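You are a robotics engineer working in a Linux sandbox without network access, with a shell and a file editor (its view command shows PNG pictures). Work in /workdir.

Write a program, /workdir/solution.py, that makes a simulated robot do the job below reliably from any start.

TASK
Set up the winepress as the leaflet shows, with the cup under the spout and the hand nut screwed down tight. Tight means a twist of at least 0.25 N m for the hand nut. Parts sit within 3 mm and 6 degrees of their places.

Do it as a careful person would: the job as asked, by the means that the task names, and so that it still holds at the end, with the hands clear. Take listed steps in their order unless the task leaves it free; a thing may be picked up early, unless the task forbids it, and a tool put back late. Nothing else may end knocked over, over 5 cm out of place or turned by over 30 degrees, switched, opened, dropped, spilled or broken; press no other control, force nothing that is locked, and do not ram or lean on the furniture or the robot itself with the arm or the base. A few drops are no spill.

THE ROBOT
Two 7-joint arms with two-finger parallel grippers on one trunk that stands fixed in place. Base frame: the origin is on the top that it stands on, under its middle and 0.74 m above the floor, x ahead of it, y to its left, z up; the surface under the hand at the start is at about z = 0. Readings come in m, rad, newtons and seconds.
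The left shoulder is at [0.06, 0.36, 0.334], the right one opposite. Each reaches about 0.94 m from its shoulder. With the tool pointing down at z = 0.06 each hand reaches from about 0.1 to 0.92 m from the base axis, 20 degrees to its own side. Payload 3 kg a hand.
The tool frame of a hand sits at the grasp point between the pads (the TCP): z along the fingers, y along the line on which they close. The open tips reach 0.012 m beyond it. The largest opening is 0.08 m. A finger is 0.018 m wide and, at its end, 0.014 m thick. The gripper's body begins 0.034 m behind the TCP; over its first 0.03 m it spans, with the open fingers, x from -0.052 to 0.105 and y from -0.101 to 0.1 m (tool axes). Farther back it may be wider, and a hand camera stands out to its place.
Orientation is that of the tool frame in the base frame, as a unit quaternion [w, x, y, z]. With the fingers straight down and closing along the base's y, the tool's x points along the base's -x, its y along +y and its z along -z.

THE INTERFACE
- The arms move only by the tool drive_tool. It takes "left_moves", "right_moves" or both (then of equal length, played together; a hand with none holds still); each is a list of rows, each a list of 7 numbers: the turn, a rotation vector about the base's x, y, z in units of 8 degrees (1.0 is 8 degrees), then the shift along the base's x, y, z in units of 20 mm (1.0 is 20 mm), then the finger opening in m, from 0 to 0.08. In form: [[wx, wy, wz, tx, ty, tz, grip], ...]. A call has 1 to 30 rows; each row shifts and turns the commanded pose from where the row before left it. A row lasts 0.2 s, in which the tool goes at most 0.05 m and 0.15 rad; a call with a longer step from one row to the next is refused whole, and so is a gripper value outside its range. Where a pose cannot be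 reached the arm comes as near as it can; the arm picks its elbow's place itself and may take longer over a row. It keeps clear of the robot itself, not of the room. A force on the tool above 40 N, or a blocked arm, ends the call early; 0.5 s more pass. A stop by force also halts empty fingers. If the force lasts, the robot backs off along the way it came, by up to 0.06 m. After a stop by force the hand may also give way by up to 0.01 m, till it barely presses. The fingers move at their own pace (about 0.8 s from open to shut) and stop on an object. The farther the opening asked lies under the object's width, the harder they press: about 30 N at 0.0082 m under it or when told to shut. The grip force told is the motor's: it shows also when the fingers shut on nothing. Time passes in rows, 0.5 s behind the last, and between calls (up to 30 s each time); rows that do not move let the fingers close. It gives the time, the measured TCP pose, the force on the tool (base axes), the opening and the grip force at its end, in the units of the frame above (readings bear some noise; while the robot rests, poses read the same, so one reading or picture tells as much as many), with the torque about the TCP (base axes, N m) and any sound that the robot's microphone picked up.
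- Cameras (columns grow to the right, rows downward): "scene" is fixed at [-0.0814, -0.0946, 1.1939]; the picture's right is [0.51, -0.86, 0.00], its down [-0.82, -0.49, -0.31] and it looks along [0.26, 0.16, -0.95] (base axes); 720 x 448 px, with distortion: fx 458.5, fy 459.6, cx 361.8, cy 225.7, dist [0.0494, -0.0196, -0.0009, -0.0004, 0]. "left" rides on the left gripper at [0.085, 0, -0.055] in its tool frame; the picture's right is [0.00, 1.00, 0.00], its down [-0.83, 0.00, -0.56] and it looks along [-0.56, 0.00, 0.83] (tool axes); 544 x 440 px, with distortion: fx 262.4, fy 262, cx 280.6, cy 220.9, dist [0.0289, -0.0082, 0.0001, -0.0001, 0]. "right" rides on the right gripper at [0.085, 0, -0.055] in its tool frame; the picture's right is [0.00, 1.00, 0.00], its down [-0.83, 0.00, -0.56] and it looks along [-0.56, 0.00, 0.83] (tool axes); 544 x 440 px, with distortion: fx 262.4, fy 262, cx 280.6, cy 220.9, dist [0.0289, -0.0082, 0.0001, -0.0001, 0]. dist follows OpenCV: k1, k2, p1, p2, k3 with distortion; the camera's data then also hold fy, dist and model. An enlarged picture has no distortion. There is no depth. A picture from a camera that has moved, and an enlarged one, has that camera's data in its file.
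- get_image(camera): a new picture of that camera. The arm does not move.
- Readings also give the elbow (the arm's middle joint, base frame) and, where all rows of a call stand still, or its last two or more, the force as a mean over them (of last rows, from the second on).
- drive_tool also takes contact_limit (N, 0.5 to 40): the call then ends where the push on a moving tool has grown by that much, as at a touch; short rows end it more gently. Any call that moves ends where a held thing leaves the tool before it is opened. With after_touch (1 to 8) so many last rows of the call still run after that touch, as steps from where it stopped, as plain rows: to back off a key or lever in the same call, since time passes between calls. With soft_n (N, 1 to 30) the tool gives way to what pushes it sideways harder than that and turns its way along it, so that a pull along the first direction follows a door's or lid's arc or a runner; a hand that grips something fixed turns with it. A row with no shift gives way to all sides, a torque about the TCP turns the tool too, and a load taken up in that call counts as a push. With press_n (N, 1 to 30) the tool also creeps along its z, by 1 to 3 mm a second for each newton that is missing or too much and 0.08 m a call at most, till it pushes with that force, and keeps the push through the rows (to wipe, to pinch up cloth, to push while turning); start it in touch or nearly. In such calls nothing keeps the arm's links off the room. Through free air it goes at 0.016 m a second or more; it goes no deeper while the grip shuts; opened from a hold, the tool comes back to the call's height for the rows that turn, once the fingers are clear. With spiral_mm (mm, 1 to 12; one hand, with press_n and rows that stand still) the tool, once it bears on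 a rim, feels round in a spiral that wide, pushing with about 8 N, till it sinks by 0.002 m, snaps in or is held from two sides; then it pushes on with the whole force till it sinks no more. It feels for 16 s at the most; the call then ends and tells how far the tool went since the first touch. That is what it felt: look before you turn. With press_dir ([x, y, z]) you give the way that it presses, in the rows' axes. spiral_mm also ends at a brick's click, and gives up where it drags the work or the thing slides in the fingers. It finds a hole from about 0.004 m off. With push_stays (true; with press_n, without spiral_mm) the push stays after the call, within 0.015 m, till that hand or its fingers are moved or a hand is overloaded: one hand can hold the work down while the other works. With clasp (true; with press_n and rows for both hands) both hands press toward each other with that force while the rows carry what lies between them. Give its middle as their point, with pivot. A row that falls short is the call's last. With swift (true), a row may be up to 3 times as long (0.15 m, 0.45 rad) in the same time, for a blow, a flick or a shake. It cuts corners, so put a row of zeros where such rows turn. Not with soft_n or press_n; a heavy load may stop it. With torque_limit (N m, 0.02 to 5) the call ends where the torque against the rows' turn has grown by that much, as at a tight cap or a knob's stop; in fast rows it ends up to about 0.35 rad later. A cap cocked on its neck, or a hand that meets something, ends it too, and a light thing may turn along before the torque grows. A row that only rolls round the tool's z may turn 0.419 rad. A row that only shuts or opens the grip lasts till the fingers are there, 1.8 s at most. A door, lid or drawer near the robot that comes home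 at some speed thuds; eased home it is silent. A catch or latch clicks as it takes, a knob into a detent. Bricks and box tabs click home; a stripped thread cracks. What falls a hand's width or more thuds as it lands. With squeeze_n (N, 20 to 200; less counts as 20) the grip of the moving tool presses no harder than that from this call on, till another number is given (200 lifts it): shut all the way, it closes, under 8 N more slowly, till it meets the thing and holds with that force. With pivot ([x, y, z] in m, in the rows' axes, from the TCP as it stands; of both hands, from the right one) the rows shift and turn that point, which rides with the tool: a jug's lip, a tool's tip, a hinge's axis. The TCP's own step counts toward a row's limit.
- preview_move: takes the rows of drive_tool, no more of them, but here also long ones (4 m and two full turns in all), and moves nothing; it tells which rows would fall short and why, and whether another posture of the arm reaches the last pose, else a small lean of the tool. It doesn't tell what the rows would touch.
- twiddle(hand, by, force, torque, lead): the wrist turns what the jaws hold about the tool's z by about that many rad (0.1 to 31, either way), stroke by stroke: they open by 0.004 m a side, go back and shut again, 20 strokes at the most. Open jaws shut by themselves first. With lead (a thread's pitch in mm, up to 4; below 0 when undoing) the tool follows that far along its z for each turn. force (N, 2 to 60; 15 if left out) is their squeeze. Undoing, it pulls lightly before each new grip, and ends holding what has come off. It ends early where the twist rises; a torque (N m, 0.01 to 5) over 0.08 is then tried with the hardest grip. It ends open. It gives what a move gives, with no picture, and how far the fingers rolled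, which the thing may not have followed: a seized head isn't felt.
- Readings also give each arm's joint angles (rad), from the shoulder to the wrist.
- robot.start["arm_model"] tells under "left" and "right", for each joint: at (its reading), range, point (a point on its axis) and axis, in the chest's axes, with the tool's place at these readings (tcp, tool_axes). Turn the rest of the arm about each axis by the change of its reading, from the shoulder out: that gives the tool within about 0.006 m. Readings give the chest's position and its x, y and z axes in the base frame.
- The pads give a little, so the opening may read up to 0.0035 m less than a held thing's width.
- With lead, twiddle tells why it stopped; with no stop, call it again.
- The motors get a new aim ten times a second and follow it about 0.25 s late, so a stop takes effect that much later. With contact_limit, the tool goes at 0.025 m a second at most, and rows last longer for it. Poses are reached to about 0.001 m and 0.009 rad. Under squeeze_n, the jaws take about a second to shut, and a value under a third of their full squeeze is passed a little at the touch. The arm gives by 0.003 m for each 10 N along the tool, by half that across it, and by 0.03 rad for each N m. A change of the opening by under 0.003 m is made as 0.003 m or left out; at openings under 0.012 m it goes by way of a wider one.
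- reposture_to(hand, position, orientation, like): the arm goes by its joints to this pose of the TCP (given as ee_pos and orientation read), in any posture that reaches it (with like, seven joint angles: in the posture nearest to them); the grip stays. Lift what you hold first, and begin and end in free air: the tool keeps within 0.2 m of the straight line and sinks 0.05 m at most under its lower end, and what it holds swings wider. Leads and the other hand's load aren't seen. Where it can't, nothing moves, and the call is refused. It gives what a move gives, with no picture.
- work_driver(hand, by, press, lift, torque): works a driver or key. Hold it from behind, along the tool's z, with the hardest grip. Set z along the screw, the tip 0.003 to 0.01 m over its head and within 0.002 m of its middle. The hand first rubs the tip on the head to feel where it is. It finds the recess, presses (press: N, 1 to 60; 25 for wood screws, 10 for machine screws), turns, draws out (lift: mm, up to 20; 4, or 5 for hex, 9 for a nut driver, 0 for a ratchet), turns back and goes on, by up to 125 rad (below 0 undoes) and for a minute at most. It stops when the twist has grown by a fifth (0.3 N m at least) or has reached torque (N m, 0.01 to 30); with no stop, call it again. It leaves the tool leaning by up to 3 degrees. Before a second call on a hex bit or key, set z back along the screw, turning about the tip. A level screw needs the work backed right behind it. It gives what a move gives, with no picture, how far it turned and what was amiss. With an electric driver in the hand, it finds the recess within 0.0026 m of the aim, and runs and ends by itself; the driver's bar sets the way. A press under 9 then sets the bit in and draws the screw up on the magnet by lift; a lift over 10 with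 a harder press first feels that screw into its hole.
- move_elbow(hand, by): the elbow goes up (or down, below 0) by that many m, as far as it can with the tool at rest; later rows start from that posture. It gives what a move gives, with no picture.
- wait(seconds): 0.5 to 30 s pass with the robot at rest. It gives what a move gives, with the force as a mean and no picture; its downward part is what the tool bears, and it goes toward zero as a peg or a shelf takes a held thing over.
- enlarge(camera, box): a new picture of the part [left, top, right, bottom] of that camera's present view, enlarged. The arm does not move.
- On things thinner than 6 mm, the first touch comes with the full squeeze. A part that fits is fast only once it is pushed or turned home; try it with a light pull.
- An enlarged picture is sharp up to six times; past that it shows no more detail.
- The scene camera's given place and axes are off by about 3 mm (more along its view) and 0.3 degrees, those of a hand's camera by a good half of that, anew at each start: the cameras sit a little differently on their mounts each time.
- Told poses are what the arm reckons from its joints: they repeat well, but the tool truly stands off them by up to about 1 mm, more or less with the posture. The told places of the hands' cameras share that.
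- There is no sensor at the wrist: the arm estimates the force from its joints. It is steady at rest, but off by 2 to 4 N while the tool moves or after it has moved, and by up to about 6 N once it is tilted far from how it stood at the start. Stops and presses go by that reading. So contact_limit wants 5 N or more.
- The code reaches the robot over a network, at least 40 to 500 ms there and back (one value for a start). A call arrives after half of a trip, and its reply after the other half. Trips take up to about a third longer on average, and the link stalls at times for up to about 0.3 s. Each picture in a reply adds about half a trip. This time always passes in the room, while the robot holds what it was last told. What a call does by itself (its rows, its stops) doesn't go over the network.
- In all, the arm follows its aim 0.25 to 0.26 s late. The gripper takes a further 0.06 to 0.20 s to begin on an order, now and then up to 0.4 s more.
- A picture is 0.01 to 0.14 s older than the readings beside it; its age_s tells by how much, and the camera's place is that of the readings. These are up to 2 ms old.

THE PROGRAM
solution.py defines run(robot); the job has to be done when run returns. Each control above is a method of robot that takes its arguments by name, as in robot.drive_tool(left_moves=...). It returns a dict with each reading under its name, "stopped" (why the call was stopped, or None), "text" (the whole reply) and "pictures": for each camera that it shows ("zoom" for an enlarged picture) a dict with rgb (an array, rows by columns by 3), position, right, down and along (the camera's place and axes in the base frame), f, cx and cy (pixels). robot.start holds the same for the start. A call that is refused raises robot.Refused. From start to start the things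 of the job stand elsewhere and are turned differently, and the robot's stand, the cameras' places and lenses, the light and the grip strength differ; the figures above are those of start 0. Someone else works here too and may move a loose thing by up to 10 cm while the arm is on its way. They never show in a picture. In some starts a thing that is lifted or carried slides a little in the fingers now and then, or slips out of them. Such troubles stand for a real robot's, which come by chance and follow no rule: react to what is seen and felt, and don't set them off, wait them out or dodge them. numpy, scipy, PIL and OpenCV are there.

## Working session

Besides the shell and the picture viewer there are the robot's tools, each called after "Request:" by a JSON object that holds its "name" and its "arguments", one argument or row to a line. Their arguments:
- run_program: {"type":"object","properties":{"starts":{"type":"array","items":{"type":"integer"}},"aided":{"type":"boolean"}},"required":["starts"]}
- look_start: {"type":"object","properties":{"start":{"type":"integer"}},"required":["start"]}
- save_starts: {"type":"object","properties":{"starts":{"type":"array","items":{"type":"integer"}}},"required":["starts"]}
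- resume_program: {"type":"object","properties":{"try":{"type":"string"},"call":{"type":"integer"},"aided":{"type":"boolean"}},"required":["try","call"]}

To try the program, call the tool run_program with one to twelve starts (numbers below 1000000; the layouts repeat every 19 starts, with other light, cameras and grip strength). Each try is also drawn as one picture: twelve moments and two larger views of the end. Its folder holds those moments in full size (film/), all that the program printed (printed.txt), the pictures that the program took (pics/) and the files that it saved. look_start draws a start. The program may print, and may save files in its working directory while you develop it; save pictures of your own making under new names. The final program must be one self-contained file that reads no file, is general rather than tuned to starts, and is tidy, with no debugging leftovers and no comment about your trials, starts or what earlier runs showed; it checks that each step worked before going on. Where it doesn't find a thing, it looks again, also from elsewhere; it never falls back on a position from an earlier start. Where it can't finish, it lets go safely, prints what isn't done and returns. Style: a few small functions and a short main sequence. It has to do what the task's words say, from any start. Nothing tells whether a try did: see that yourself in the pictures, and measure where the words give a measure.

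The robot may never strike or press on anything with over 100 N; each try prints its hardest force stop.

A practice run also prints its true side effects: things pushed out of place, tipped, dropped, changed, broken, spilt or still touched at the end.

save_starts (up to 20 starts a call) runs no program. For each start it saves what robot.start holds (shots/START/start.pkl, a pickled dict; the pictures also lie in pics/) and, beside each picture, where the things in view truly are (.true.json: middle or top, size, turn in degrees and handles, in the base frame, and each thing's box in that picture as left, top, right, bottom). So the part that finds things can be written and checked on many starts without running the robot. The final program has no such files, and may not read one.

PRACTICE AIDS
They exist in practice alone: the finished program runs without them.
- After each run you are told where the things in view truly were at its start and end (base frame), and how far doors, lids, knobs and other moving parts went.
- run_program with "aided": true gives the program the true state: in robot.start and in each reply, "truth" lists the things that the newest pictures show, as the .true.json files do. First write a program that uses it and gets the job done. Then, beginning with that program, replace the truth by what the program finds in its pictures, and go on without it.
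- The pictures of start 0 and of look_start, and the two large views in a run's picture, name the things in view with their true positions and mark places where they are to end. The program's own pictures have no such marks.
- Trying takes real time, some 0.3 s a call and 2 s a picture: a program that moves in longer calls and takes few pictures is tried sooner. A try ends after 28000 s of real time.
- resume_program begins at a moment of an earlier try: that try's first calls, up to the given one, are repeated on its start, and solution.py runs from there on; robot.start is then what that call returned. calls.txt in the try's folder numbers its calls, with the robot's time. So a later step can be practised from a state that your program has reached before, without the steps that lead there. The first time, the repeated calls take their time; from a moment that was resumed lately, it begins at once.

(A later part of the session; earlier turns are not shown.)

```bash
cd /workdir && cat src/g_bench.py src/h_look.py
```

```text
# ---------------------------------------------------------------- planning and getting about

LIFT = 0.06
BASE_BERTH = 0.112
TRAY_LEVEL = 0.066


class Bench:
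    """The two hands, and what is known to stand where."""

    def __init__(self, robot):
        self.hands = [Hand(robot, name) for name in HANDS]
        self.wall = self.press = self.leaflet = None
        self.loose, self.seated, self.last_seen = [], [], []
        self.fixed = [Thing(POLE, flat())] + [Thing(ARM_BASE, flat(*hand.arm.points[0, :2])) for hand in self.hands]

    def other(self, hand):
        return self.hands[hand is self.hands[0]]

    def things(self, but=None):
        known = [*self.fixed, self.press, self.leaflet, *self.loose, *self.seated]
        return [thing for thing in known if thing and thing is not but]

    def lacks(self, kind):
        return sum(part.shape is kind.shape for part in self.loose + self.seated) < kind.count

    def mover(self, hand, opening, load=None, but=None, at_seat=False, other_posture=PARKED):
        """A planner for the hand. At a seat it may come close to the press and to the parts on it."""
        obstacles = [(Thing(WALL, self.wall), 0.03)] + [(thing, 2 * MM) for thing in self.fixed]
        obstacles += [(part, 4 * MM) for part in self.loose + self.seated * (not at_seat) if part is not but]
        if self.press:
            obstacles.append((Thing(PRESS_BULK, self.press.pose), 0 if at_seat else 4 * MM))
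        if self.leaflet:
            obstacles.append((self.leaflet, 0.008))
        return Mover(hand.arm, opening, load, obstacles, self.other(hand).arm.spheres(other_posture[None], 0.08))

    @property
    def floor(self):
        """The height above which fast moves meet nothing unknown."""
        return 0.048 if self.press and self.leaflet else 0.29


@dataclass
class Choice:
    """A hand, the posture that it begins in, the poses it goes through, and how it holds a part that is at the pose."""
    comfort: float = -np.inf
    hand: Hand = None
    posture: np.ndarray = None
    way: list = None
    pose: np.ndarray = None
    grasp: Grasp = None

    def __bool__(self):
        return bool(np.isfinite(self.comfort))


def best(choices):
    return max(choices, key=lambda choice: choice.comfort, default=Choice())


def choices(hand, mover, ways, poses, grasp=None):
    """One choice for each way. A hand counts for less after a failure, the more so near the same posture."""
    comforts, postures = mover.rate(ways)
    for failed in hand.failures:
        comforts -= np.where(np.abs(postures - failed).max(1) < 0.3, 1, 0.12)
    return [Choice(comfort, hand, *each, grasp) for comfort, *each in zip(comforts, postures, ways, poses)]


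def lifts_for(bench, part):
    """Ways to lift a part, as offsets; one that lies by an arm's base, or under the press's tray, is first drawn clear."""
    skin, others = apply(part.pose, part.shape.skin), bench.things(but=part)

    def is_free(shift):
        berth = min(np.linalg.norm((skin + shift - hand.arm.points[0])[:, :2], axis=1).min() for hand in bench.hands)
        return berth > BASE_BERTH and bench.press.distance(np.maximum(skin + shift, (-9, -9, TRAY_LEVEL))).min() > 3 * MM

    def way_out(ray):
        for shift in ray:
            if min(other.distance(skin + shift).min() for other in others) < 2 * MM:
                return None
            if is_free(shift):
                return [shift, shift + LIFT * UP]

    if is_free(0):
        return [[LIFT * UP]]
    return list(filter(None, map(way_out, zip(*(circle(radius, 5, count=13)[1:] for radius in range(10, 80, 10))))))


def ways_to_take(bench, hand, grasp, poses, part=None, lifts=()):
    poses, lifts = zip(*product(poses, lifts or part and lifts_for(bench, part) or [[LIFT * UP]]))
    ways = [[backed_off(at), at, *(shifted(at, offset) for offset in lift)] for at, lift in zip(np.array(poses) @ grasp.pose, lifts)]
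    return choices(hand, bench.mover(hand, grasp.gape, but=part), ways, poses, grasp)


def way_to_take(bench, hand, grasp, part):
    return best(ways_to_take(bench, hand, grasp, KINDS[part.shape].same_poses(part.pose), part))


def way_to_drag(bench, part):
    """The part is drawn over the table in one of the directions that gain it the most room."""
    kind, skin = KINDS[part.shape], apply(part.pose, part.shape.skin)
    others = [Thing(WALL, bench.wall @ flat(x=-0.1)), *bench.things(but=part)]

    def room(shift):
        return sum(min(other.distance(skin + share * shift).min() for other in others) for share in (0.25, 0.5, 1))

    shifts = [shift for shift in sorted(circle(60, 1, count=13)[1:], key=room)[-3:] if room(shift) > room(0)]
    lifts = [[shift, shift + LIFT * UP] for shift in shifts]
    return best(way for hand, grasp in product(bench.hands, kind.stance_of(part.pose).drags) if lifts
                for way in ways_to_take(bench, hand, grasp, kind.same_poses(part.pose), part, lifts))


def way_to_seat(bench, hand, grasp, step, seat, part=None, misplaced=None):
    """The way on to the seat; or, for a part that lies misplaced there, the same way backward."""
    seat, grasp = bench.press.pose @ seat, Grasp(grasp.pose, grasp.width, grasp.width + step.play)
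    poses = step.kind.same_poses(misplaced.pose if misplaced else seat)
    ways = [[shifted(at, seat[:3, :3] @ offset) for offset in step.way] + [at, backed_off(at)]
            for at in np.array(poses) @ grasp.pose]
    mover = bench.mover(hand, grasp.gape, but=misplaced or part, at_seat=True)
    return best(choices(hand, mover, [way[::-1] for way in ways] if misplaced else ways, poses, grasp))


def ways_to_view(bench, hand, target, distance, leans):
    poses = [aimed(tool(0, 0, 0, yaw * DEG, lean * DEG), target, distance)
             for yaw in range(0, 360, 20) for lean in leans]
    return choices(hand, bench.mover(hand, 0.08), [[pose] for pose in poses], poses)


def clear_view(bench, part, leans):
    """A close view of a part on the press, of which the press hides as little as may be."""
    views = [view for hand in bench.hands for view in ways_to_view(bench, hand, part.middle, 0.22, leans) if view]
    for view in views:
        view.comfort -= 4 * bench.press.hides((view.pose @ CAMERA)[:3, 3], apply(part.pose, part.shape.skin), -MM).mean()
    return best(views)


def travel(bench, hand, posture):
    """Takes the hand through free air to the posture."""
    mover = bench.mover(hand, hand.reading("grip_width"), hand.load, other_posture=bench.other(hand).posture)
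    route = mover.route(hand.posture, posture, bench.floor)
    if route is None:
        raise Trouble(f"no free route for the {hand.name} arm")
    for a, b in zip([hand.posture, *route], route):
        count = int(np.abs(b - a)[:6].max() / 1.1) + 1
        for share in np.arange(1, count + 1) / count:
            if stopped := hand.jump(a + share * (b - a)):
                raise Trouble(stopped)


def park(bench, hand):
    if np.abs(hand.posture - PARKED).max() > 0.1:
        travel(bench, hand, PARKED)


def go(bench, choice):
    """Brings the chosen hand to its posture, with the other one out of the way; an empty one opens for its grasp."""
    if not choice:
        raise Trouble("out of reach")
    hand = choice.hand
    hand.attempt, gape = choice.posture, choice.grasp and not hand.load and choice.grasp.gape
    park(bench, bench.other(hand))
    if gape and gape < hand.opening:
        hand.grip(gape)
    travel(bench, hand, choice.posture)
    if gape and gape > hand.opening:
        hand.grip(gape)
    hand.call("wait", seconds=0.5)


# ---------------------------------------------------------------- looking around

SPOTS = [(0.36, 0.28), (0.36, -0.28), (0.15, 0), (0.58, -0.05), (0.55, -0.45), (0.2, -0.5), (0.58, 0.3), (0.25, 0.55)]
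FREE = [4 * MM] * 3 + [1 * DEG] * 3


def tour(bench, spots):
    """Takes a camera over each spot in turn, first looking straight down and then aslant; yields its hand."""
    for lean, (x, y) in product((34, 5), spots):
        hand = bench.hands[bool(y < 0)]
        try:
            go(bench, best(ways_to_view(bench, hand, np.array([x, y, 0]), 0.5, [lean])))
        except Trouble:
            continue
        yield hand


def note_fixtures(bench, picture):
    if not bench.press and (press := find_press(picture)).score > 0.58:
        bench.press = press
    if not bench.leaflet and (leaflet := find_leaflet(picture, bench.wall, bench.things())).score > 0.48:
        bench.leaflet = leaflet
    return bench.press and bench.leaflet


def get_bearings(bench):
    """Finds the wall before anything moves, then parks the arms and finds the press and the leaflet."""
    for swing in (0, 0.3, -0.6, 0.3):
        for hand in bench.hands * bool(swing):
            hand.drive(hand.pose @ flat(yaw=swing))
        pictures = [hand.picture() for hand in bench.hands]
        if (wall := find_wall(pictures)) is not None:
            bench.wall = wall
            break
    else:
        raise Trouble("the wall was not found")
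    for hand in bench.hands * 2:
        with suppress(Trouble):
            park(bench, hand)
    views = chain(pictures, (hand.picture() for hand in tour(bench, SPOTS)))
    if not any(note_fixtures(bench, picture) for picture in views):
        raise Trouble("the press or the leaflet was not found")


def sightings_of_press(bench, hand):
    """Pictures of the press from four sides, each with where it seems to stand."""
    views = [view for view in ways_to_view(bench, hand, apply(bench.press.pose, 0.13 * UP), 0.32, (8, 45))
             if view.comfort > 1.2]
    sightings, taken = [], [best(views).pose]
    while views and len(sightings) < 4:
        view = views.pop(np.argmax([min(np.linalg.norm(turn_between(view.pose, pose)) for pose in taken)
                                    for view in views]))
        with suppress(Trouble):
            go(bench, view)
            picture = hand.picture(bench.press)
            press = fit(picture, refit(picture, bench.press, 0.012), FREE)
            if press.score > 0.55:
                sightings.append((picture, press)), taken.append(view.pose)
    return sightings


def calibrate(bench):
    """Finds how the cameras truly sit on the hands, and with that where the press truly stands."""
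    sightings = [sightings_of_press(bench, hand) for hand in bench.hands]
    if sum(map(len, sightings)) < 3:
        raise Trouble("the press could not be seen well")
    spread = np.r_[0.02, 0.02, 0.05, ([2 * MM] * 3 + [0.25 * DEG] * 3) * 2]

    def poses(values):
        x, y, yaw, *mounts = values * spread
        return bench.press.pose @ flat(x, y, 0, yaw), [frame(*mount) for mount in np.reshape(mounts, (2, 2, 3))]

    def misses(values):
        press, mounts = poses(values)
        return np.r_[values, np.ravel([
            (picture.project(apply(picture.pose @ inverse(picture.pose @ mount) @ press, PRESS.skin))
             - picture.project(apply(seen.pose, PRESS.skin))) / picture.pixels_per_metre(seen.middle) / (2 * MM)
            for mount, each in zip(mounts, sightings) for picture, seen in each])]

    bench.press.pose, mounts = poses(least_squares(misses, np.zeros(15), loss="soft_l1").x)
    for hand, mount in zip(bench.hands, mounts):
        hand.mount = mount


def book(bench, hand, wide, kind, spots, reach):
    """Adds the missing parts that a wide picture shows near the spots, each borne out by an enlarged picture."""
    found = []
    for guesses in filter(None, (candidates(wide, kind, bench.things(), spot, reach) for spot in spots)):
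        picture = hand.picture(clearest(guesses))
        part = locate(picture, guesses, 5 * MM, 5 * DEG, bench.things())
        if part.score > 0.76 and picture.has_good_view(part, bench.things(), 0.5):
            found.append(part)
    for part in sorted(found, key=lambda part: -part.score):
        if bench.lacks(kind) and all(other.distance(part.middle[None])[0] > 5 * MM for other in bench.loose):
            bench.loose.append(part)


def scan(bench, hand):
    wide = hand.picture()
    for kind in filter(bench.lacks, KINDS.values()):
        book(bench, hand, wide, kind, tinted_spots(wide, kind, bench.things()), 0.012 + 0.3 * kind.shape.radius)


def scan_base_board(bench, kind):
    """Looks for a part on the open end of the press's base board, where colours tell little."""
    for lean, side in product((30, 8), (0.06, -0.06)):
        spot = apply(bench.press.pose, np.array([0.15, side, 0.012]))
        with suppress(Trouble):
            go(bench, view := clear_view(bench, Thing(kind.shape, flat(*spot)), [lean]))
            book(bench, view.hand, view.hand.picture(), kind, [spot], 0.065)
        if not bench.lacks(kind):
            break


def survey(bench, kinds):
    """Looks around, first where a part was last seen, till all parts of these kinds are accounted for."""
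    if any(map(bench.lacks, kinds)):
        for hand in tour(bench, [*bench.last_seen, *SPOTS]):
            scan(bench, hand)
            if not any(map(bench.lacks, kinds)):
                break
    for kind in filter(bench.lacks, kinds):
        scan_base_board(bench, kind)
```

```bash
cd /workdir && cat src/i_work.py
```

```text
# ---------------------------------------------------------------- handling the parts

HELD = [5 * MM, 5 * MM, 1 * MM, 0.5 * DEG, 0.5 * DEG, 0.7 * DEG]
KNOWN = [1.5 * MM, 1.5 * MM, 1 * MM, 0.15 * DEG, 0.15 * DEG, 0.5 * DEG]
SEATED = [3 * MM, 3 * MM, 1 * MM, 0.7 * DEG, 0.7 * DEG, 5 * DEG]
TWIST = 0.45
PADS = frame(turn=(np.pi / 2, 0, 0))


def reach(hand, goal, slack=3 * MM):
    if (left := hand.feel(goal)) > slack:
        raise Trouble(f"the {hand.name} hand stopped {left / MM:.0f} mm short")


def venture(hand, goal):
    """Goes to a goal in close quarters, and notes the way back."""
    hand.way_out.insert(0, hand.pose)
    reach(hand, goal)


def withdraw(hand):
    while hand.way_out:
        reach(hand, hand.way_out[0], 0.01)
        del hand.way_out[0]


def look_at_load(bench, hand):
    """Measures how the load sits between the pads, where it may have slid or swung."""
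    shape, picture = hand.load.shape, hand.picture(hand.held).relative_to(hand.pose @ PADS)
    others = [Thing(PRESS, inverse(hand.pose @ PADS) @ bench.press.pose)]
    before = inverse(PADS) @ hand.load.pose

    def sought(pose, reach):
        return search(picture, Thing(shape, pose), reach, others=others, grain=max(0.8 * MM, reach / 8))

    same = clearest(fit(picture, sought(flat(z=aside) @ before, 4 * MM), HELD, others) for aside in (0, -2 * MM, 2 * MM))
    if same.score < 0.8:
        swung = sorted((sought(flat(yaw=swing * DEG) @ before, 0.012) for swing in range(-30, 31, 3)),
                       key=lambda thing: thing.score)
        swung = clearest(fit(picture, each, HELD[:5] + [3 * DEG], others) for each in swung[-3:])
        same = swung if swung.score > same.score + 0.1 else same
    if same.score < 0.45:
        raise Trouble(f"the {KINDS[shape].name} does not show in the hand")
    hand.load = Thing(shape, PADS @ same.pose, same.score)


def look_at_press(bench, hand):
    """The press's pose as the hand's camera sees it from where it is."""
    picture = hand.picture()
    press = fit(picture, bench.press, KNOWN, bench.seated + ([hand.held] if hand.load else []))
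    return (press if press.score > 0.45 else bench.press).pose


def straddle(bench, choice, part):
    """Brings the open fingers round the part, by sight; gives the part as seen and the rest of the way, fitted to it."""
    hand, grasp, kind = choice.hand, choice.grasp, KINDS[part.shape]
    go(bench, choice)
    bench.loose.remove(part)
    bench.last_seen = [part.middle[:2]]
    seen = locate(hand.picture(part), [Thing(part.shape, choice.pose)], 0.018, 10 * DEG, bench.things())
    if seen.score < 0.55 or seen.pose[:3, 2] @ choice.pose[:3, 2] < 0.8:
        raise Trouble(f"the {kind.name} is no longer where it was")
    if not kind.stance_of(seen.pose).turns:
        seen.pose = seen.pose @ flat(yaw=yaw_of(choice.pose) - yaw_of(seen.pose))
    at = seen.pose @ grasp.pose
    venture(hand, at @ frame((0, 0, -0.045)))
    venture(hand, at)
    return seen, [shifted(at, (pose - choice.way[1])[:3, 3]) for pose in choice.way[2:]]


def pick(bench, choice, part):
    hand, grasp, kind = choice.hand, choice.grasp, KINDS[part.shape]
    seen, lift = straddle(bench, choice, part)
    hand.grip(0, squeeze_n=kind.squeeze)
    if abs(hand.reading("grip_width") - grasp.width) > 4 * MM:
        hand.grip(grasp.gape)
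        raise Trouble(f"the fingers did not close on the {kind.name}")
    hand.load, hand.way_out = Thing(part.shape, inverse(grasp.pose)), lift
    withdraw(hand)
    if kind is WASHERS and abs(seen.pose[2, 3] - 8 * MM) < 3 * MM:
        bench.fixed.append(Thing(PEG_REST, flat(*seen.middle[:2])))
    look_at_load(bench, hand)


def drag(bench, choice, part):
    """Draws a part out of a tight spot. It may swivel on the way, and so has to be looked for afterward."""
    hand, (_, (goal, _)) = choice.hand, straddle(bench, choice, part)
    hand.grip(0, squeeze_n=20)
    hand.feel(goal)
    hand.grip(choice.grasp.gape)
    hand.way_out = [shifted(hand.pose, LIFT * UP)]
    withdraw(hand)


def lower(hand, pose, slack=3 * MM):
    """Brings the load down on to the pose, and a little farther if nothing bears it there."""
    goal = pose @ inverse(hand.load.pose)
    hand.way_out.insert(0, hand.pose)
    hand.feel(shifted(goal, -2 * MM * UP))
    if (left := (hand.pose - goal)[2, 3]) > slack:
        raise Trouble(f"the {KINDS[hand.load.shape].name} was stopped {left / MM:.0f} mm too high")


def let_go(hand, play):
    hand.grip(hand.reading("grip_width") + play)
    hand.load, hand.way_out = None, [backed_off(hand.pose)]
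    withdraw(hand)


def hold_of(hand):
    return Grasp(inverse(hand.load.pose), float(hand.reading("grip_width")), 0.08)


def align(bench, hand, wanted):
    """Steers the load to a pose told in the press's frame, by sight of both; gives the press's pose as seen."""
    for _ in range(4):
        look_at_load(bench, hand)
        press = look_at_press(bench, hand)
        goal = press @ wanted @ inverse(hand.load.pose)
        if gap(hand.held.pose, press @ wanted) < 0.8 * MM and np.linalg.norm(turn_between(goal, hand.pose)) < DEG:
            break
        reach(hand, goal)
    return press


def place(bench, choice, step, seat):
    hand = choice.hand
    go(bench, choice)
    target = inverse(bench.press.pose) @ choice.pose
    stops = [shifted(target, seat[:3, :3] @ offset) for offset in step.way]
    for stop in stops[1:]:
        look_at_load(bench, hand)
        venture(hand, bench.press.pose @ stop @ inverse(hand.load.pose))
    lower(hand, align(bench, hand, stops[-1]) @ target)
    let_go(hand, step.play)
    check_seat(bench, hand, Thing(step.kind.shape, target))


def check_seat(bench, hand, wanted, least_score=0.45, slack=2.5 * MM):
    """Books the part as seated if it shows at the wanted pose on the press, or as loose if it shows near it."""
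    wanted = Thing(wanted.shape, look_at_press(bench, hand) @ wanted.pose)
    picture, others = hand.picture(wanted), [bench.press, *bench.seated]
    part = fit(picture, search(picture, wanted, 3 * MM, others=others, grain=0.8 * MM), SEATED, others)
    if part.score < 0.8 and (aside := locate(picture, [wanted], 0.012, 10 * DEG, others)).score > part.score + 0.1:
        part = aside
    off, turn = np.linalg.norm(part.middle - wanted.middle), np.linalg.norm(turn_between(part.pose, wanted.pose))
    if part.score < least_score:
        raise Trouble(f"the {KINDS[part.shape].name} does not show on its seat")
    if off > slack or turn > 4.5 * DEG:
        bench.loose.append(part)
        raise Trouble(f"the {KINDS[part.shape].name} is {off / MM:.1f} mm and {turn / DEG:.0f} degrees off its seat")
    bench.seated.append(part)


def is_filled(bench, step, seat):
    """Takes a camera to a free view of the seat, and looks whether a part sits right on it.

    Such a view may be oblique, and is then less exact than the one from which a part is placed.
    """
    try:
        go(bench, view := clear_view(bench, Thing(step.kind.shape, bench.press.pose @ seat), (8, 30)))
        check_seat(bench, view.hand, Thing(step.kind.shape, seat), 0.6, 3.5 * MM)
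    except Trouble:
        return False
    return True


def free_poses(bench, shape, rest):
    """Poses like the given one on open table, well away from everything."""
    spots = np.array([(x, y, 0.01) for x in np.arange(0.24, 0.66, 0.05) for y in np.arange(-0.4, 0.41, 0.05)])
    things = [Thing(WALL, bench.wall), *bench.things()]
    spots = spots[np.min([thing.distance(spots) for thing in things], axis=0) > shape.radius + 0.035]
    return [flat(x, y, 0, yaw * DEG) @ rest for x, y, _ in spots[::len(spots) // 24 + 1] for yaw in range(0, 360, 30)]


def set_down(bench, hand, stance=None, holds=()):
    """Puts the load on the table in that stance, if possible where one of the holds (a hand and its grasp) can take it.

    A load that has swung too far to be levelled is put down with one edge first.
    """
    kind, hold, up = KINDS[hand.load.shape], hold_of(hand), hand.held.pose[2, :3]
    hold.gape, stance = hold.width + 0.012, stance or kind.stance_of(hand.held.pose)
    for share in (0, 0.5, 1):
        turn = Rotation.align_vectors(UP, share * up + (1 - share) * stance.pose[2, :3])[0].as_rotvec()
        poses = free_poses(bench, kind.shape, resting(kind.shape, turn) if share else stance.pose)
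        if ways := list(filter(None, ways_to_take(bench, hand, hold, poses))):
            break
    else:
        raise Trouble(f"no room to put the {kind.name} down")
    later = [[way.comfort for way in ways_to_take(bench, *each, [way.pose for way in ways])] for each in holds]
    for way, comfort in zip(ways, np.max(later + [[-2] * len(ways)], axis=0)):
        way.comfort += comfort - 2 * gap(way.way[-1], hand.pose)
    choice = best(ways)
    choice.posture = hand.arm.solve(choice.posture[None], choice.way[-1][None], 8)[0][0]
    go(bench, choice)
    with suppress(Trouble):
        look_at_load(bench, hand)
    hand.feel(shifted(choice.pose @ inverse(hand.load.pose), 0.02 * UP))
    lower(hand, choice.pose, 0.025)
    bench.loose.append(Thing(kind.shape, choice.pose))
    let_go(hand, 0.012)


def shift_part(bench, parts, holds):
    """Tips a toppled part toward upright; or moves a part to where it can be tipped, or taken with one of the holds."""
    options = []
    for part in parts:
        stances, stance = KINDS[part.shape].stances, KINDS[part.shape].stance_of(part.pose)
        for grasps, goal, gain in ((stance.tips, stances[stances.index(stance) - 1], 1), (stance.grasps, stance, 0)):
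            choice = best(way_to_take(bench, hand, grasp, part) for hand, grasp in product(bench.hands, grasps))
            options.append((choice.comfort + gain, choice, part, goal))
    _, choice, part, goal = max(options, key=lambda option: option[0])
    if not choice:
        return drag(bench, *max(((way_to_drag(bench, part), part) for part in parts), key=lambda option: option[0].comfort))
    pick(bench, choice, part)
    set_down(bench, choice.hand, goal, list(product(bench.hands, goal.tips)) or holds)


def fetch(bench, step, seats):
    """Picks up the handiest part; or moves an awkward one so that it can be taken well."""
    kind = step.kind
    parts = [part for part in bench.loose if part.shape is kind.shape]
    if not parts:
        raise Stuck(f"no {kind.name} was found")
    upright = [part for part in parts if kind.stance_of(part.pose) is kind.stances[0]]
    for part, seat in product(upright, seats):
        if np.linalg.norm(part.middle - apply(bench.press.pose @ seat, part.shape.middle)) < 0.02:
            return pick(bench, best(way_to_seat(bench, hand, grasp, step, seat, misplaced=part)
                                    for hand in bench.hands for grasp in step.grasps), part)
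    options, holds = [], []
    for hand, grasp in product(bench.hands, step.grasps):
        if seating := best(way_to_seat(bench, hand, grasp, step, seat, parts[0]) for seat in seats):
            holds.append((hand, grasp))
            options += [(seating.comfort, way_to_take(bench, hand, grasp, part), part) for part in upright]
    if not holds:
        raise Trouble("the seat is out of reach")
    if options := [option for option in options if option[1].comfort > -0.2]:
        return pick(bench, *max(options, key=lambda option: option[0] + option[1].comfort)[1:])
    shift_part(bench, parts, holds)


def deliver(bench, hand, step, seats):
    """Seats the hand's load and strikes that seat off the list; puts the load down if it is held too awkwardly."""
    ways = [way_to_seat(bench, hand, hold_of(hand), step, seat) for seat in seats]
    which = np.argmax([way.comfort for way in ways])
    if ways[which].comfort < -0.5:
        return set_down(bench, hand)
    place(bench, ways[which], step, seats[which])
    del seats[which]


def recover(bench):
    """Backs the hands out of whatever they were doing; frees one that is not sure of its load."""
    for hand in bench.hands:
        if hand.lost_at is not None:
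            bench.last_seen, hand.lost_at, hand.attempt = [hand.lost_at], None, None
        if hand.attempt is not None:
            hand.failures.append(hand.attempt)
        with suppress(Trouble):
            withdraw(hand)
        hand.attempt, hand.way_out = None, []
        if hand.load:
            try:
                look_at_load(bench, hand)
            except Trouble:
                with suppress(Trouble):
                    set_down(bench, hand)


def persist(bench, name, action, tries):
    """Repeats the action, recovering from its troubles, till it tells that it is done."""
    for hand in bench.hands:
        hand.attempt, hand.failures = None, []
    for _ in range(tries):
        try:
            if action():
                return
        except Trouble as trouble:
            print(f"{name}: {trouble}")
            recover(bench)
    raise Stuck(f"{name}: too many tries")


def do_step(bench, step):
    seats = list(step.seats)

    def advance():
        if holding := [hand for hand in bench.hands if hand.load]:
            deliver(bench, holding[0], step, seats)
        else:
            survey(bench, [step.kind])
            seats[:] = [seat for seat in seats if not (bench.lacks(step.kind) and is_filled(bench, step, seat))]
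            if seats:
                fetch(bench, step, seats)
        return not seats

    persist(bench, step.name, advance, 8 + 8 * len(seats))


def check_cup(bench):
    """Makes sure that the cup is still under the spout before anything is pressed."""
    step = STEPS[0]
    bench.seated = [part for part in bench.seated if part.shape is not CUP]
    if not is_filled(bench, step, step.seats[0]):
        do_step(bench, step)


def tighten(bench):
    """Screws the hand nut down till the twist is reached, and checks that it has come down on the washer."""
    nut, grasp = next(part for part in bench.seated if part.shape is NUT), NUTS.stances[0].grasps[0]
    poses = NUTS.same_poses(flat(*nut.pose[:3, 3], yaw_of(nut.pose)))
    ways = [way for hand in bench.hands for way in choices(
        hand, bench.mover(hand, grasp.gape, at_seat=True), [[backed_off(at), at] for at in poses @ grasp.pose], poses, grasp)]
    for way in filter(None, ways):
        way.comfort -= 0.3 * abs(way.posture[6] - EASY[6])
    choice = best(ways)
    hand = choice.hand
    go(bench, choice)
    seen = fit(hand.picture(nut), Thing(NUT, choice.pose), SEATED, bench.things(but=nut))
    venture(hand, flat(*seen.pose[:3, 3], yaw_of(seen.pose)) @ grasp.pose)
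    for _ in range(6):
        if stopped := hand.call("twiddle", hand=hand.name, by=31, force=15, torque=TWIST, lead=2):
            break
    hand.opening, hand.way_out = 0.08, [backed_off(hand.pose)]
    withdraw(hand)
    down = look_at_press(bench, hand) @ NUT_DOWN
    picture, others = hand.picture(nut), bench.things(but=nut)
    seen = clearest(fit(picture, search(picture, Thing(NUT, shifted(down, high * MM * UP)), 2 * MM,
                                        np.arange(0, 60, 4) * DEG, others), SEATED, others) for high in range(0, 13, 3))
    nut.pose = seen.pose
    if seen.score < 0.5 or gap(seen.pose, down) > 2.5 * MM:
        raise Trouble("the nut has not come down on the washer")
    if "rose to the torque" not in (stopped or ""):
        raise Trouble("the twist was not reached")
    return True


def stand_down(bench):
    """Puts down whatever is still held, and takes the hands clear."""
    for hand in bench.hands:
        if hand.load:
            try:
                set_down(bench, hand)
            except Trouble:
                with suppress(Trouble):
                    hand.feel(shifted(hand.pose, -hand.pose[2, 3] * UP))
                    let_go(hand, 0.012)
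    for hand in bench.hands * 2 * (bench.wall is not None):
        with suppress(Trouble):
            park(bench, hand)


def run(robot):
    bench, to_do = Bench(robot), [step.name for step in STEPS] + ["cup still under the spout", "tightening"]
    try:
        get_bearings(bench)
        calibrate(bench)
        survey(bench, KINDS.values())
        for step in STEPS:
            do_step(bench, step)
            del to_do[0]
        check_cup(bench)
        del to_do[0]
        persist(bench, to_do[0], lambda: tighten(bench), 4)
    except (Trouble, Stuck) as reason:
        print(f"Not done: {', '.join(to_do)} ({reason})")
    stand_down(bench)
```

```bash
cd /workdir && export OMP_NUM_THREADS=1 OPENBLAS_NUM_THREADS=1 && cat dev/mock.py | head -150; cat dev/t44.py; cat dev/drop.py; cat dev/hook.py
```

```text
exec(open('/workdir/dev/lib.py').read())
import io,contextlib
LOG=[]; VERB=False
def _set(h,q):
    T=h.arm.forward(q[None])[0][0]
    h.readings.update({f'{h.name}_joint angles':q,f'{h.name}_ee_pos':T[:3,3],f'{h.name}_orientation':np.roll(Rotation.from_matrix(T[:3,:3]).as_quat(),1),'stopped':None})
def _call(self,control,**a):
    self.calls=getattr(self,'calls',0)+1
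    if control=='reposture_to':
        q=np.array(a['like']); self.travelled=getattr(self,'travelled',0)+gap(self.pose,self.arm.forward(q[None])[0][0]); _set(self,q)
    elif control=='drive_tool':
        q=self.posture; T=self.pose
        for r in a[self.name+'_moves']:
            T=T.copy(); T[:3,:3]=Rotation.from_rotvec(np.array(r[:3])*8*DEG).as_matrix()@T[:3,:3]; T[:3,3]+=np.array(r[3:6])*0.02
            q=self.arm.solve(q[None],T[None],3)[0][0]
        _set(self,q); self.readings[self.name+'_grip_width']=r[6] or self.expected
    elif control=='twiddle': return 'rose to the torque'
Hand.call=_call
Hand.picture=lambda self,thing=None: None
def locate(p,parts,*a): return Thing(parts[0].shape,parts[0].pose,1.0)
def look_at_load(b,h): pass
def look_at_press(b,h): return b.press.pose
def check_seat(b,h,w,*l): b.seated.append(Thing(w.shape,b.press.pose@w.pose))
def survey(b,k): pass
_pick,_set_down,_place=pick,set_down,place
def pick(b,c,part):
    if c: c.hand.expected=c.grasp.width
    LOG.append(f'{KINDS[part.shape].name[:2]}{c.hand.name[0].upper() if c else "?"}{c.comfort:.1f}'); return _pick(b,c,part)
def set_down(b,h,*a):
    LOG.append('down'); return _set_down(b,h,*a)
_drag=drag
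def drag(b,c,part):
    if c: c.hand.expected=c.grasp.width
    LOG.append(f'drag{c.hand.name[0].upper() if c else "?"}{c.comfort:.1f}'); _drag(b,c,part)
    b.loose.append(Thing(part.shape,shifted(part.pose,(c.way[2]-c.way[1])[:3,3]*(1,1,0))))
def place(b,c,*a):
    LOG.append(f'>{c.comfort:.1f}'); return _place(b,c,*a)
def free(b,t):
    o=[Thing(WALL,b.wall),Thing(LEAFLET_BULK,b.leaflet.pose),Thing(PRESS_BULK,b.press.pose),*b.fixed,*b.loose]
    pts=apply(t.pose,t.shape.edges[::4,0])
    return min(x.distance(pts).min() for x in o)>0.012
def scenario(s,seed):
    b=bench_of(s); rng=np.random.default_rng(abs(seed)*100+s)
    for h in b.hands: _set(h,PARKED.copy())
    if not b.leaflet: b.leaflet=Thing(LEAFLET_BULK,b.wall@flat(-0.14,b.press.pose[1,3]+0.33,0,-np.pi/2))
    for k in KINDS.values():
        while b.lacks(k):
            t=Thing(k.shape,flat(rng.uniform(0.15,0.6),rng.uniform(-0.5,0.5),0,rng.uniform(0,7)))
            if free(b,t): b.loose.append(t)
    if seed>=100:
        for p in [p for p in b.loose if p.shape is BLOCK]:
            b.loose.remove(p)
            for _ in range(100):
                t=Thing(BLOCK,flat(*(p.middle[:2]+rng.normal(size=2)*0.015),0,yaw_of(p.pose)+rng.normal()*0.25)@BLOCKS.stances[2].pose)
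                if free(b,t): break
            else: t=p
            b.loose.append(t)
    elif seed>0:
        for p in [b.loose[i] for i in rng.permutation(len(b.loose))[:3]]:
            if p.shape is WASHER: continue
            b.loose.remove(p); k=KINDS[p.shape]
            for _ in range(100):
                a=rng.uniform(0,7); st=k.stances[-1] if p.shape is BLOCK and rng.random()<0.7 else k.stances[rng.integers(len(k.stances))] if TOPPLE else k.stances[0]
                t=Thing(p.shape,flat(*(p.middle[:2]+rng.uniform(0.03,0.1)*np.array([np.cos(a),np.sin(a)])),0,yaw_of(p.pose)+rng.normal()*0.6)@st.pose)
                if free(b,t): break
            else: t=p
            b.loose.append(t)
    return b
TOPPLE=False
def play(s,seed):
    b=scenario(s,seed); LOG.clear(); t0=time.process_time(); out=io.StringIO(); res='ok'
    with contextlib.redirect_stdout(out):
        try:
            for step in (STEPS[2:4] if seed>=100 else STEPS[:1] if seed<0 else STEPS): do_step(b,step)
        except Stuck as e: res='FAIL %s %s'%(e,[(show(p.pose)[[0,1,3,4,5]].round().tolist()) for p in b.loose if p.shape is step.kind.shape])
    from collections import Counter
    msgs=Counter(out.getvalue().split('\n')[:-1])
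    print(s,seed,res,dict(msgs) or '','downs',LOG.count('down'),'calls',sum(getattr(h,'calls',0) for h in b.hands),'t%.0f'%(time.process_time()-t0),' '.join(LOG[:60]) if VERB else '',flush=True)
    return b
if __name__=='__main__' and len(sys.argv)>2:
    VERB='v' in sys.argv; TOPPLE='t' in sys.argv
    for seed in eval(sys.argv[2]):
        for s in eval(sys.argv[1]): play(s,seed)
import sys; B=sys.argv[1:]; sys.argv=sys.argv[:1]
exec(open('/workdir/dev/t43.py').read())
globals()['is_filled']=lambda *a: False
for c in eval(B[0]):
    if c==101:
        b,t=moved(6,5,1); t.pose=flat(0.558,0.030,0,69.4*DEG); b.press.pose=flat(0.3941,0.05,0,-90.1*DEG)
    else: b,t=moved(*c)
    step=STEPS[3] if t.shape is BLOCK else STEPS[1]; step=Step(step.name,step.kind,step.seats[:1],step.grasps,step.way,step.play)
    LOG.clear(); t0=time.process_time(); out=io.StringIO(); res='ok'
    with contextlib.redirect_stdout(out):
        try: persist(b,'x',(lambda seats=list(step.seats): (deliver(b,[h for h in b.hands if h.load][0],step,seats) if any(h.load for h in b.hands) else fetch(b,step,seats), not seats)[1]),7)
        except Stuck as e: res='FAIL'
    print(c,res,set(out.getvalue().split('\n')[:-1]) or '','t%.0f'%(time.process_time()-t0),' '.join(LOG[:8]),flush=True)

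# ---- dev: drop each part once on its way
_D = dict(done=set(), rng=None)
_deliver = deliver
def deliver(bench, hand, step, seats):
    key = step.name, len(seats)
    if _D['rng'] is None: _D['rng'] = np.random.default_rng(int(abs(hand.pose[0, 3]) * 1e6))
    if key in _D['done']: return _deliver(bench, hand, step, seats)
    _D['done'].add(key)
    way = best(way_to_seat(bench, hand, hold_of(hand), step, seat) for seat in seats)
    if not way: return _deliver(bench, hand, step, seats)
    route = bench.mover(hand, hand.reading("grip_width"), hand.load).route(hand.posture, way.posture, bench.floor)
    if route is None: return _deliver(bench, hand, step, seats)
    Q = np.concatenate([np.linspace(a, b, 40) for a, b in zip([hand.posture, *route], route)])
    P = hand.arm.forward(Q)[0][:, :3, 3]; L = np.r_[0, np.cumsum(np.linalg.norm(np.diff(P, axis=0), axis=1))]
    ok = np.linalg.norm((P - bench.press.pose[:3, 3])[:, :2], axis=1) > 0.15
    n = np.argmin(ok) if not ok.all() else len(ok)
    i = np.searchsorted(L, _D['rng'].uniform(0.3, 1) * min(0.25, L[max(n - 1, 0)]))
    if i > 1: travel(bench, hand, Q[i])
    _log('DROP', step.name, _show(hand.held.pose))
    hand.grip(hand.reading('grip_width') + 0.004); hand.grip(0)
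    _log('NOT DROPPED')


# ---- dev hook
import pickle, sys, time, traceback
np.set_printoptions(precision=2, suppress=True, linewidth=200)
_NAMES = {id(v): k for k, v in list(globals().items()) if isinstance(v, Shape)}
_TN = {'HALF_BOARD': 'half board', 'BLOCK': 'notched block', 'PLATE': 'pressure plate', 'WASHER': 'thick washer', 'NUT': 'hand nut', 'CUP': 'enamel cup', 'LEAFLET': 'leaflet'}
_S = dict(n=0, t=0, fits=[], log=open('log.txt', 'w'), truth=[], depth=0, bench=None)
def _log(*a):
    print(f"{_S['n']:4d} {_S['t']:6.1f}", ' ' * _S['depth'], *a, file=_S['log'], flush=True)
def _show(T): return np.r_[T[:3, 3] * 1000, np.degrees(Rotation.from_matrix(T[:3, :3]).as_euler('xyz'))].round(1)
def _th(t): return (_NAMES[id(t.shape)], t.pose, t.score)
def _vs(t):
    n = _TN.get(_NAMES[id(t.shape)]); c = [x for x in _S['truth'] if x['name'] == n]
    if not c: return ''
    m = apply(t.pose, np.array([0, 0.0345, 0.015])) if t.shape is HALF_BOARD else t.middle
    x = min(c, key=lambda x: np.linalg.norm(m - x['centre']))
    return f"truth-est {((x['centre'] - m) * 1000).round(1)} yaw {x['yaw']} tilt {x['tilt']}"
_call = Hand.call
def _call2(self, control, **a):
    try: r = _call(self, control, **a)
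    except Trouble as e:
        if 'slipped' in str(e):
            _S['n'] += 2; _S['t'] = self.readings['t']; _log('SLIP', control, _show(self.pose), e)
        else: _log('REFUSED', control, e)
        raise
    _S['n'] += 1; _S['t'] = self.readings['t']
    if 'truth' in self.readings and control == 'enlarge':
        t = self.readings['truth']; _S['truth'] = t['things'] if isinstance(t, dict) else t
    if control == 'enlarge':
        self.readings['pictures']['zoom']['n'] = _S['n']
    elif control != 'wait':
        rows = a.get(self.name + '_moves')
        what = f"{(np.sum(rows, 0)[3:6] * 20).round(1)} g{rows[0][6] * 1000:.0f}" if rows else ''
        extra = [l[:200] for l in self.readings['text'].split('\n') if not l.startswith(('stops so far', 'left_', 'right_', 'chest', 't:', 'left joints', 'right joints', 'stopped in row')) and l]
        _log('.', self.name[0], control, what, _show(self.pose), 'w%.1f' % (self.reading('grip_width') * 1000), 'F', self.reading('contact_force'), 'q', self.posture, ('STOP ' + r[:90]) if r else '', *extra)
    return r
Hand.call = _call2
_fit = fit
def fit(picture, thing, slack, others=(), reach=2 * MM):
    r = _fit(picture, thing, slack, others, reach)
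    who = sys._getframe(1).f_code.co_name
    k = 1
    while who in ('refit', 'locate', '<genexpr>', 'clearest', '<listcomp>', '<lambda>'):
        k += 1; who = sys._getframe(k).f_code.co_name
    if who not in ('candidates', 'find_leaflet', 'find_press'):
        _S['fits'].append(dict(who=who, n=picture.data.get('n'), pose=picture.pose, blockers=[_th(t) for t in picture.blockers], thing=_th(thing), others=[_th(t) for t in others], slack=slack, reach=reach, result=_th(r), truth=_S['truth']))
        _log('fit', who, _NAMES[id(r.shape)], '%.2f' % r.score, _show(r.pose), 'moved', ((r.middle - thing.middle) * 1000).round(1), _vs(r) if who != 'look_at_load' else '')
    return r
def _wrap(name, after=None):
    f = globals()[name]
    def g(*a, **k):
        if not after: _log('>', name, *[x.name for x in a if hasattr(x, 'name')], *[f'{x.hand.name} {x.comfort:.2f}' for x in a if isinstance(x, Choice) and x])
        _S['depth'] += 1
        try: r = f(*a, **k)
        except Trouble as e:
            _log('!', name, e); raise
        finally: _S['depth'] -= 1
        if after: after(r, *a)
        return r
    globals()[name] = g
for _n in ('pick', 'place', 'fetch', 'set_down', 'shift_part', 'drag', 'recover', 'do_step', 'tighten', 'scan', 'scan_base_board', 'check_cup', 'is_filled'): _wrap(_n)
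_wrap('look_at_load', lambda r, b, h: _log('load', _show(h.load.pose), _vs(h.held)))
_wrap('calibrate', lambda r, b: _log('press', _show(b.press.pose), *[_show(h.mount) for h in b.hands]))
_wrap('get_bearings', lambda r, b: _log('wall', _show(b.wall), 'press', _show(b.press.pose), '%.2f' % b.press.score, 'leaflet', _show(b.leaflet.pose), '%.2f' % b.leaflet.score))
_run = run
def run(robot):
    for h in HANDS:
        if h not in robot.start.setdefault('pictures', {}):
            robot.start['pictures'][h] = robot.get_image(camera=h)['pictures'][h]; _S['n'] += 1
    try: _run(robot)
    except Exception: _log(traceback.format_exc()); raise
    finally: pickle.dump(_S['fits'], open('fits.pkl', 'wb'))
```

```bash
cd /workdir && export OMP_NUM_THREADS=1 OPENBLAS_NUM_THREADS=1 && (python dev/mock.py "range(0,10)" "[0]" > my/mockA.txt 2>&1 &  python dev/mock.py "range(10,19)" "[0]" > my/mockB.txt 2>&1; wait); cat my/mockA.txt my/mockB.txt | cut -c1-250
```

```text
0 0 ok  downs 0 calls 162 t16 
1 0 ok  downs 0 calls 166 t16 
2 0 ok  downs 0 calls 161 t19 
3 0 ok  downs 1 calls 179 t21 
4 0 ok  downs 1 calls 173 t19 
5 0 ok {'lower blocks: no free route for the left arm': 1} downs 0 calls 159 t19 
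6 0 ok  downs 1 calls 180 t25 
7 0 ok  downs 1 calls 177 t21 
8 0 ok  downs 1 calls 175 t23 
9 0 ok  downs 0 calls 154 t16 
10 0 ok  downs 2 calls 187 t28 
11 0 ok  downs 0 calls 158 t16 
12 0 ok {'half boards: no free route for the right arm': 1} downs 1 calls 170 t26 
13 0 ok  downs 1 calls 180 t21 
14 0 ok  downs 0 calls 160 t16 
15 0 ok  downs 0 calls 156 t17 
16 0 ok  downs 1 calls 179 t23 
17 0 ok  downs 0 calls 156 t17 
18 0 ok  downs 0 calls 157 t16 
```

```bash
cd /workdir && export OMP_NUM_THREADS=1 OPENBLAS_NUM_THREADS=1 && (python dev/mock.py "range(0,10)" "[1]" > my/mockA.txt 2>&1 &  python dev/mock.py "range(10,19)" "[1]" > my/mockB.txt 2>&1; wait); cat my/mockA.txt my/mockB.txt | cut -c1-250; cat dev/t43.py; cat dev/known.py dev/flip.py
```

```text
0 1 ok  downs 0 calls 163 t17 
1 1 ok  downs 2 calls 193 t22 
2 1 ok  downs 0 calls 163 t19 
3 1 ok  downs 3 calls 216 t30 
4 1 ok  downs 3 calls 208 t26 
5 1 ok  downs 6 calls 264 t57 
6 1 ok  downs 2 calls 200 t35 
7 1 ok  downs 0 calls 159 t18 
8 1 ok  downs 3 calls 209 t30 
9 1 ok  downs 5 calls 233 t42 
10 1 ok  downs 3 calls 203 t27 
11 1 ok  downs 0 calls 166 t16 
12 1 ok {'half boards: no free route for the right arm': 1} downs 1 calls 172 t27 
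13 1 ok  downs 1 calls 178 t22 
14 1 ok  downs 5 calls 238 t42 
15 1 ok  downs 2 calls 182 t22 
16 1 ok  downs 2 calls 195 t24 
17 1 ok  downs 2 calls 193 t22 
18 1 ok  downs 0 calls 160 t16 
import sys; A=sys.argv[1:]; sys.argv=sys.argv[:1]
exec(open('/workdir/dev/mock.py').read())
ORDER=[CUP,HALF_BOARD,BLOCK,PLATE,WASHER,NUT]
def moved(s,i,seed):
    b=scenario(s,0); rng=np.random.default_rng([s,i,seed]); b.loose.sort(key=lambda p:ORDER.index(p.shape)); p=b.loose[i]
    rest=[q for q in b.loose if ORDER.index(q.shape)>ORDER.index(p.shape)]
    b.loose=rest
    if p.shape is not CUP: b.seated.append(Thing(CUP,b.press.pose@STEPS[0].seats[0]))
    o=[Thing(WALL,b.wall),b.leaflet,Thing(PRESS_BULK,b.press.pose),*b.fixed,*b.loose]
    for _ in range(100):
        a=rng.uniform(0,7); t=Thing(p.shape,flat(*(p.pose[:2,3]+rng.uniform(0.03,0.1)*np.array([np.cos(a),np.sin(a)])),0,yaw_of(p.pose)+rng.uniform(-0.5,0.5)))
        if min(x.distance(apply(t.pose,t.shape.edges[::4,0])).min() for x in o)>0.004: break
    b.loose.append(t); return b,t
if __name__=='__main__' and A:
    import collections; C=collections.Counter(); N=collections.Counter(); bad=[]
    for seed in eval(A[0]):
        for s in range(19):
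            for i in range(10):
                b,t=moved(s,i,seed); k=KINDS[t.shape]; N[k.name]+=1
                if not any(way_to_take(b,h,g,t) for g in k.stances[0].grasps for h in b.hands):
                    C[k.name]+=1; bad.append((s,i,seed))
                    near=min(b.things(but=t)+[Thing(WALL,b.wall)],key=lambda o:o.distance(apply(t.pose,t.shape.skin)).min())
                    print((s,i,seed),k.name,show(t.pose)[[0,1,5]].round(),'rel',show(inverse(b.press.pose)@t.pose)[[0,1,5]].round(),NAMES[id(near.shape)],round(near.distance(apply(t.pose,t.shape.skin)).min()*1000),flush=True)
    print(C,N); print(bad)

# ---- dev: fixtures as measured by the resumed try
def get_bearings(bench):
    bench.wall = flat(0.828)
    bench.press = Thing(PRESS, flat(0.3941, 0.05, 0, -90.1 * DEG))
    bench.leaflet = Thing(LEAFLET_BULK, flat(0.705, 0.3189, 0, -90.3 * DEG))
    for step, seats in ((STEPS[0], [0]), (STEPS[1], [0, 1]), (STEPS[2], [0, 1]), (STEPS[3], [1])):
        bench.seated += [Thing(step.kind.shape, bench.press.pose @ step.seats[i]) for i in seats]
_do = do_step
def do_step(bench, step):
    if step in STEPS[:3]: return
    if step is STEPS[3]: step.seats = step.seats[:1]
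    _do(bench, step)

# ---- dev: turn cup and nut over first, then have them set upright
def _flip(robot):
    bench = Bench(robot)
    get_bearings(bench); calibrate(bench); survey(bench, KINDS.values())
    for kind, step in ((CUPS, STEPS[0]), (NUTS, STEPS[-1])):
        try:
            for i, st in enumerate(kind.stances[1:], 1):
                def over():
                    survey(bench, [kind])
                    part = next(p for p in bench.loose if p.shape is kind.shape)
                    choice = best(way_to_take(bench, hand, grasp, part) for hand, grasp in product(bench.hands, st.tips))
                    holds = list(product(bench.hands, st.tips))
                    if not choice:
                        shift_part(bench, [part], holds); return False
                    pick(bench, choice, part)
                    set_down(bench, choice.hand, st, list(product(bench.hands, kind.stances[-1].tips)))
                    return True
                persist(bench, 'flip', over, 4)
            part = bench.loose.pop(); bench.last_seen = [part.middle[:2]]
            _log('FLIPPED', kind.name); print('flipped', kind.name)
            def back():
                if any(h.load for h in bench.hands): return True
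                survey(bench, [kind]); fetch(bench, step, step.seats)
            persist(bench, 'back', back, 10)
            h = next(h for h in bench.hands if h.load); print('upright', kind.name, tilt_of(h.held.pose) / DEG)
            set_down(bench, h)
        except (Stuck, Trouble, StopIteration) as e: print('failed', kind.name, e)
    stand_down(bench)
_run = _flip
```

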